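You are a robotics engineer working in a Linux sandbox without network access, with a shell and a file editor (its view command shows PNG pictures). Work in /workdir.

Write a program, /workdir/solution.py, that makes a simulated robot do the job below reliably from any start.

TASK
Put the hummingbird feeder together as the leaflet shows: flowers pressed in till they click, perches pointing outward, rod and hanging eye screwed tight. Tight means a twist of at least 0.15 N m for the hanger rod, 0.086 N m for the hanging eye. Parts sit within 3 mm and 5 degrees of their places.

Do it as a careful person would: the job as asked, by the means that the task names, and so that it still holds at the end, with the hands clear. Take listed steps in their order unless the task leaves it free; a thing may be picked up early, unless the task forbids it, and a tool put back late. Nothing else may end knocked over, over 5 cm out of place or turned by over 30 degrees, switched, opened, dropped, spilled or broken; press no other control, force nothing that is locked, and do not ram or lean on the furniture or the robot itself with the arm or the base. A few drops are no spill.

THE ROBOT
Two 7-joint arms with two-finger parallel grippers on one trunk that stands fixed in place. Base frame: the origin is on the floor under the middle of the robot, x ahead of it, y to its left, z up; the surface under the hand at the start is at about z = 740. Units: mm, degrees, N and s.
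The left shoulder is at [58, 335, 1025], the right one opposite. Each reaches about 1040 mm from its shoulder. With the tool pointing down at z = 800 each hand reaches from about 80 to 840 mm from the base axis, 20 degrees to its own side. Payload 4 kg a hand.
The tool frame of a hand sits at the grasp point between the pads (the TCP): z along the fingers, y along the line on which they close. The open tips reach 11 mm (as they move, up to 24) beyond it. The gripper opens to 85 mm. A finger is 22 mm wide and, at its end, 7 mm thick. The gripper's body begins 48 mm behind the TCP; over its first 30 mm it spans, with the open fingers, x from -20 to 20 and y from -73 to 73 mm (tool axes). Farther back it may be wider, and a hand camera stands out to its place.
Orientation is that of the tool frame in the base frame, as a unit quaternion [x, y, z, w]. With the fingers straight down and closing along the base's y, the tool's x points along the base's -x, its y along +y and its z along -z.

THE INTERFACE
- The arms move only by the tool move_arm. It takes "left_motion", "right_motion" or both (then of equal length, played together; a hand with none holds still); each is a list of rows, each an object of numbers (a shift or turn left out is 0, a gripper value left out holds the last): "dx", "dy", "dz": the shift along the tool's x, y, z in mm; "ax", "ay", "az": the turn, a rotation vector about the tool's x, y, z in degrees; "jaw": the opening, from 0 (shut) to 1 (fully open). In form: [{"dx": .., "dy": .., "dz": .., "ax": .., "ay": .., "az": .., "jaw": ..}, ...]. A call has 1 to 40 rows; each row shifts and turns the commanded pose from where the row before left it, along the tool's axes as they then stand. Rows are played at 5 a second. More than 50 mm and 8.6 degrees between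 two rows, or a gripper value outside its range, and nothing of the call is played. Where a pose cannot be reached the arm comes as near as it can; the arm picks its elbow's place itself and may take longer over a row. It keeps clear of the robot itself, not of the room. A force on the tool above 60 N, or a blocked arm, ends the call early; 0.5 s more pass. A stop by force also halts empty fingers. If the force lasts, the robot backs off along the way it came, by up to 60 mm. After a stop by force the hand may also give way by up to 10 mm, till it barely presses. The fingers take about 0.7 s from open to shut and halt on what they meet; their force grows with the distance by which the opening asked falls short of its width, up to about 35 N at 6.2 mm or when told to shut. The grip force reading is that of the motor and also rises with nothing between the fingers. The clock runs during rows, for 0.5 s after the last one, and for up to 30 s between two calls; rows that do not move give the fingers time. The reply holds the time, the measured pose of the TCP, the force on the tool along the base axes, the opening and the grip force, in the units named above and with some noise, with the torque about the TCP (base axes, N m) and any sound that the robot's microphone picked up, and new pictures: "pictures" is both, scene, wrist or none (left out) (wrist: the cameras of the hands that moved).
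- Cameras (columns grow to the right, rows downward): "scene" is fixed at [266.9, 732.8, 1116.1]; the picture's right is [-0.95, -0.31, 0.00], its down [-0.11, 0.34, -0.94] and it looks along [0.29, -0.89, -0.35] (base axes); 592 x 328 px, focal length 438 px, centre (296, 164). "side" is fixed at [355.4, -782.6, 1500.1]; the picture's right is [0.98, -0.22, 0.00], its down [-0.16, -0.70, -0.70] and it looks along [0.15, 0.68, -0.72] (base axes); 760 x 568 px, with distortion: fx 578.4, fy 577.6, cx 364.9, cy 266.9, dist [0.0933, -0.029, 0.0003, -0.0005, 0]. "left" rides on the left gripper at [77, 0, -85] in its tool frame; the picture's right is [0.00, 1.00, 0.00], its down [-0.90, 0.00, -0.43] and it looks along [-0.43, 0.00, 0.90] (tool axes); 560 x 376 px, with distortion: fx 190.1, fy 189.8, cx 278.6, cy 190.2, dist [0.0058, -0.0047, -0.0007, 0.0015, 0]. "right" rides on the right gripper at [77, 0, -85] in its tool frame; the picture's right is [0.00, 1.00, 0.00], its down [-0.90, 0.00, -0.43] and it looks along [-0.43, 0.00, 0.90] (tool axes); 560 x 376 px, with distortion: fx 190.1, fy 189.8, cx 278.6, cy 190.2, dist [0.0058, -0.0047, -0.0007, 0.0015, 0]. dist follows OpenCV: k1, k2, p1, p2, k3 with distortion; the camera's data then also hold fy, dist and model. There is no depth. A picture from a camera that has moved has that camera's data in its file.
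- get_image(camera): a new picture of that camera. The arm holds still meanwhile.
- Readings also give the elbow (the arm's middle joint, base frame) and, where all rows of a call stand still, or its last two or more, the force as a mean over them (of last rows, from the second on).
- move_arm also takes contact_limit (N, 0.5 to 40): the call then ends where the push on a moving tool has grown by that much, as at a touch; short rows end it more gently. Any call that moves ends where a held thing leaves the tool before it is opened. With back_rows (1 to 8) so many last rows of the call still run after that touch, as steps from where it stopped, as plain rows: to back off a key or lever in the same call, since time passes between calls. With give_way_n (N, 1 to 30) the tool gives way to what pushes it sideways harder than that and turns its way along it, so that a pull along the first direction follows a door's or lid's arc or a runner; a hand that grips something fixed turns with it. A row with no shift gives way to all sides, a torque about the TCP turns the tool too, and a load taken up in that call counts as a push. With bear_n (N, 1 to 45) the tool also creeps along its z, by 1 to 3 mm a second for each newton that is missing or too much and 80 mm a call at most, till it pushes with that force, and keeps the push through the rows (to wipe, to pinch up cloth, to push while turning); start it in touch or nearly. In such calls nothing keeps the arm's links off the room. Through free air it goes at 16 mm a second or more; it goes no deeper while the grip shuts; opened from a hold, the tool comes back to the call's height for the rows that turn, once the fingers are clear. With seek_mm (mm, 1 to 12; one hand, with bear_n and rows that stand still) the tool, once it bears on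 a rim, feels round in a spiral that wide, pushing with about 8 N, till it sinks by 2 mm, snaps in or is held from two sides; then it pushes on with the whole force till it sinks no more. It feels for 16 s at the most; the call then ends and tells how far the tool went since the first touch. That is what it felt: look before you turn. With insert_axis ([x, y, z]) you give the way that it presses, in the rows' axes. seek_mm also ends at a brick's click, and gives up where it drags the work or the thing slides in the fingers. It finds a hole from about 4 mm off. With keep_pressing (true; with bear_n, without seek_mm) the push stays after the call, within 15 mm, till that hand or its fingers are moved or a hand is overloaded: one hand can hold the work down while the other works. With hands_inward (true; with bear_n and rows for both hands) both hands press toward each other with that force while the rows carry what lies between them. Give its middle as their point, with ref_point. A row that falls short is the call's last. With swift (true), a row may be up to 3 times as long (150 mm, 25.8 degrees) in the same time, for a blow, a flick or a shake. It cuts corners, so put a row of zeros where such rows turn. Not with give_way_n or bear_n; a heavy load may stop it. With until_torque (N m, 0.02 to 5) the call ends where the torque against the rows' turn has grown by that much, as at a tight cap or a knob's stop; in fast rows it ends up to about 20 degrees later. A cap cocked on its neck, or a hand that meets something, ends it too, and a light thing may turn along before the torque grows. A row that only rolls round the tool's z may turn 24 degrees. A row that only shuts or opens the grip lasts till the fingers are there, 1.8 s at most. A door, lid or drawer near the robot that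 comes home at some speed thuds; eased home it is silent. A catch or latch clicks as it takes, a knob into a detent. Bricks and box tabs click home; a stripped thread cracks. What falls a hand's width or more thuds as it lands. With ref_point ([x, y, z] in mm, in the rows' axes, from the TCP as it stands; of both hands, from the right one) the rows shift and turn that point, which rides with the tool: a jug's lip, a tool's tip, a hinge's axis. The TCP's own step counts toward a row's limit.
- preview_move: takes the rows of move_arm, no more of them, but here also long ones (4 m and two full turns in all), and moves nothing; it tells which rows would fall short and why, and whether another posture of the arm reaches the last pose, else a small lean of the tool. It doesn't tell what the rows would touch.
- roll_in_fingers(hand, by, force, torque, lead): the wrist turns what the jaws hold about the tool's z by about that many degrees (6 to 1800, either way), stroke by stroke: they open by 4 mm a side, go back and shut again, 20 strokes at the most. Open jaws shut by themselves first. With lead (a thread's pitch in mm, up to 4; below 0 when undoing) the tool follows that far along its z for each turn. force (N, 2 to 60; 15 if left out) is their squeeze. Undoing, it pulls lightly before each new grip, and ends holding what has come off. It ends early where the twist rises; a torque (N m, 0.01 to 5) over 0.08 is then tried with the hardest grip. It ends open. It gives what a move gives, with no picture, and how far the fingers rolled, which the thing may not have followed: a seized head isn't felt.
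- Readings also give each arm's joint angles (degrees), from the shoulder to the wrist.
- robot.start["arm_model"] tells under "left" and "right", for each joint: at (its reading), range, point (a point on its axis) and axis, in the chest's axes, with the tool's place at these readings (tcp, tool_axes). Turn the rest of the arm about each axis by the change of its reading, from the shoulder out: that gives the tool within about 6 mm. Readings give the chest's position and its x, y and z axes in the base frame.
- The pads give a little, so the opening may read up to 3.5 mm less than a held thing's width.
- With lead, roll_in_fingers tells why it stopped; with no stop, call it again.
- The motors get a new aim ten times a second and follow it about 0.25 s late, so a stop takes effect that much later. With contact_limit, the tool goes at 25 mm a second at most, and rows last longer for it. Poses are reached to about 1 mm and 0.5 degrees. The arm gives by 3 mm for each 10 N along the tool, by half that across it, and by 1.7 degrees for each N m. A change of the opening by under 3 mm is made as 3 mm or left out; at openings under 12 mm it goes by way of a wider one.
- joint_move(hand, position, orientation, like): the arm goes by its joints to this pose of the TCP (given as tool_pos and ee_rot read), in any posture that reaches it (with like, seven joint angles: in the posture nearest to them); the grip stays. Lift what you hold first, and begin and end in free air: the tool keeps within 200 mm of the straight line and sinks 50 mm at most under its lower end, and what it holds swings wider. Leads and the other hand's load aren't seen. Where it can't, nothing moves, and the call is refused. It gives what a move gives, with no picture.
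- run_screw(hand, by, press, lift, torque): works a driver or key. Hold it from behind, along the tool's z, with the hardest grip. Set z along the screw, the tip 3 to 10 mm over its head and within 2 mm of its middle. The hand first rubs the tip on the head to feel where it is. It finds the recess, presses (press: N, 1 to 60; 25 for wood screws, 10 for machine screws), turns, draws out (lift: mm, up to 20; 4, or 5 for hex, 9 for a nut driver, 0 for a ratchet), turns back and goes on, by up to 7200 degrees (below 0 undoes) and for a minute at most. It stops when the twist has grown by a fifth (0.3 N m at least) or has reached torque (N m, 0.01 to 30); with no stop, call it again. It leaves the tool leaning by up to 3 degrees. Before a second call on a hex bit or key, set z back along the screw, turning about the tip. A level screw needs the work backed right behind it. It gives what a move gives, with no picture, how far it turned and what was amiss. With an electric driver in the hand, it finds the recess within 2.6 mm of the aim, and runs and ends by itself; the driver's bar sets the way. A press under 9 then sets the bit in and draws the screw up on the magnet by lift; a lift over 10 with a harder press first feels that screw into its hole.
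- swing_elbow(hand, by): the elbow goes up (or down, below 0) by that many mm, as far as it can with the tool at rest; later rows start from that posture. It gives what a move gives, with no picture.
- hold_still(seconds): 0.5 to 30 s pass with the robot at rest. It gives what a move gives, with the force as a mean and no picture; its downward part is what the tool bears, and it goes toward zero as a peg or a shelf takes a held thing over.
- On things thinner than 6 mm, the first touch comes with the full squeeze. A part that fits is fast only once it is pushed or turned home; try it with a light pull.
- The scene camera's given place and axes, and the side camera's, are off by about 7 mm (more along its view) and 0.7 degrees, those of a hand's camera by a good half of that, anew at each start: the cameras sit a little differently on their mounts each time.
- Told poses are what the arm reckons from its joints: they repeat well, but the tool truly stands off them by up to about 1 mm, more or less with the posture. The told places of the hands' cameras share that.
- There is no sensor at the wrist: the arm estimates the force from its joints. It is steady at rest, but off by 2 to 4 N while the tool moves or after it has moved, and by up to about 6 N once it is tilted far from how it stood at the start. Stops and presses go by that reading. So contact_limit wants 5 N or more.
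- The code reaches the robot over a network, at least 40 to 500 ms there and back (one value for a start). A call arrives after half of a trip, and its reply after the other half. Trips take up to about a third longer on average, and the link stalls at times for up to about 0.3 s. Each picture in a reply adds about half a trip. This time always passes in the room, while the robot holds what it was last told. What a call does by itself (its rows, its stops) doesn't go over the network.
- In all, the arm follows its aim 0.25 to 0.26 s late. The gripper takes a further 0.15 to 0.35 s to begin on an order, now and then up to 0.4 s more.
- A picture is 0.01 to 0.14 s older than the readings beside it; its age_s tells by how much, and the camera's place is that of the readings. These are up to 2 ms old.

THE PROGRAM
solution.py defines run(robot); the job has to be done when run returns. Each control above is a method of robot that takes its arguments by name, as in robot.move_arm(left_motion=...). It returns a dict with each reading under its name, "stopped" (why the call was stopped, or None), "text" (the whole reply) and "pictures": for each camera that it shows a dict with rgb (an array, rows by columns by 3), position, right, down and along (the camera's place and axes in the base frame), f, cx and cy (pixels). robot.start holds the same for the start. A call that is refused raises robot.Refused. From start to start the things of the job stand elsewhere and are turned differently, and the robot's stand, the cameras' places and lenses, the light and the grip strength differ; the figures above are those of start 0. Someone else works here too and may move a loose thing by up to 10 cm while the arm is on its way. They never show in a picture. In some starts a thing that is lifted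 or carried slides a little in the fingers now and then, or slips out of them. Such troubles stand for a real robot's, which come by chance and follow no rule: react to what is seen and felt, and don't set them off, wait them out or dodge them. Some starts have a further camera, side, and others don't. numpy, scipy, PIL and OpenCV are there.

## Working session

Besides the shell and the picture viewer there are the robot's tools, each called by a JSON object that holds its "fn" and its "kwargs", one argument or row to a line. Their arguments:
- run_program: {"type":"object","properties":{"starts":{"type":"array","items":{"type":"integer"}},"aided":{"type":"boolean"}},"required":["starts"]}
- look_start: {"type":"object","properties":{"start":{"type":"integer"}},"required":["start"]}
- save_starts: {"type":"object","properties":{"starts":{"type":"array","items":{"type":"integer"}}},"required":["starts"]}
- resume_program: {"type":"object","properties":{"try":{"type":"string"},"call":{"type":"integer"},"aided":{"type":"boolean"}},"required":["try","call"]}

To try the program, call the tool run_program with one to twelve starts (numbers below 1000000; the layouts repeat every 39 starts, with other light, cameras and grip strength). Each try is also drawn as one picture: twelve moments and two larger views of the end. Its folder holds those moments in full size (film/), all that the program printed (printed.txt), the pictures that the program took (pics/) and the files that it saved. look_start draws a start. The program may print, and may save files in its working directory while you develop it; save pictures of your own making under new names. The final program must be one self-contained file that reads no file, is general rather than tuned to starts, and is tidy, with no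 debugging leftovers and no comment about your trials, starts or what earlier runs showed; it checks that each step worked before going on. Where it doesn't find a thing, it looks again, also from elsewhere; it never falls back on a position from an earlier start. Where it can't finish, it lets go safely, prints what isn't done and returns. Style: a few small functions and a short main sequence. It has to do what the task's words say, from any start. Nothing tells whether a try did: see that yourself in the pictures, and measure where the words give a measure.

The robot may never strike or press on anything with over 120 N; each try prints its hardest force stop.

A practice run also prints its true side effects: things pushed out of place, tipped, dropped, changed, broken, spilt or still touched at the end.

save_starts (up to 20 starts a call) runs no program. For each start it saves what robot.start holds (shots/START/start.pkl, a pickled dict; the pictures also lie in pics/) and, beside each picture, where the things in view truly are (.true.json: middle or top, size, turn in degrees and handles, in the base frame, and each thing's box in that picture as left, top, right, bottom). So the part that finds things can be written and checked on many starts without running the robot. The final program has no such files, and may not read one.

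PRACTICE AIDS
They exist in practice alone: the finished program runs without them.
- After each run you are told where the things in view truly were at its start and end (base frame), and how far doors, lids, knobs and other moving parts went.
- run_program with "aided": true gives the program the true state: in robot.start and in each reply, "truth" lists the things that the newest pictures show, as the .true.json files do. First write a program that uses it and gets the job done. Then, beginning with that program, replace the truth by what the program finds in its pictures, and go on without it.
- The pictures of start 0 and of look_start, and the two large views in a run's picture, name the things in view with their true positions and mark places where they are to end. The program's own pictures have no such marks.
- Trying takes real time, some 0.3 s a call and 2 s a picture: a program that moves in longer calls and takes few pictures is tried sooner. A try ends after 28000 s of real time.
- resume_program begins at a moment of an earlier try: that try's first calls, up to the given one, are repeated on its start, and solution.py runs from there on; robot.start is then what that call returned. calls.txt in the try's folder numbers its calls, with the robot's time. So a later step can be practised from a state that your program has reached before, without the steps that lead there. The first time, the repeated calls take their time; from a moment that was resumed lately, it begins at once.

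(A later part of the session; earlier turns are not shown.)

View /workdir/v/m2.png

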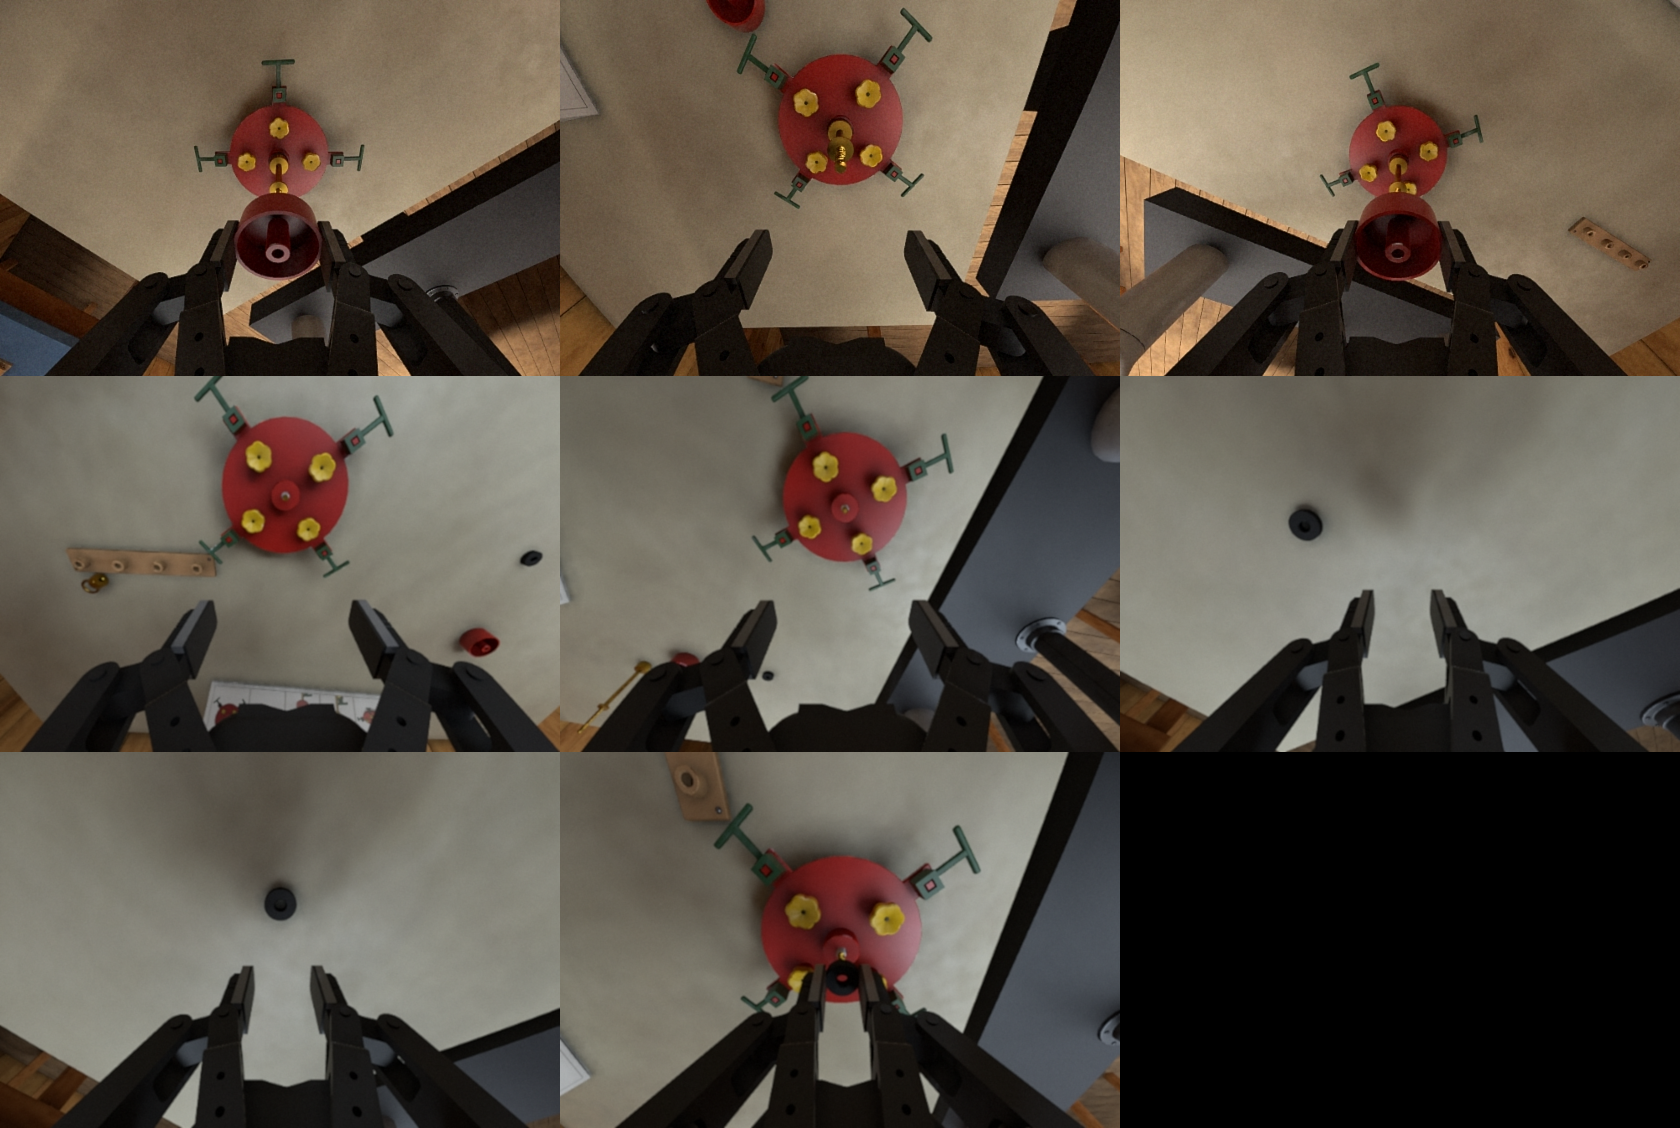

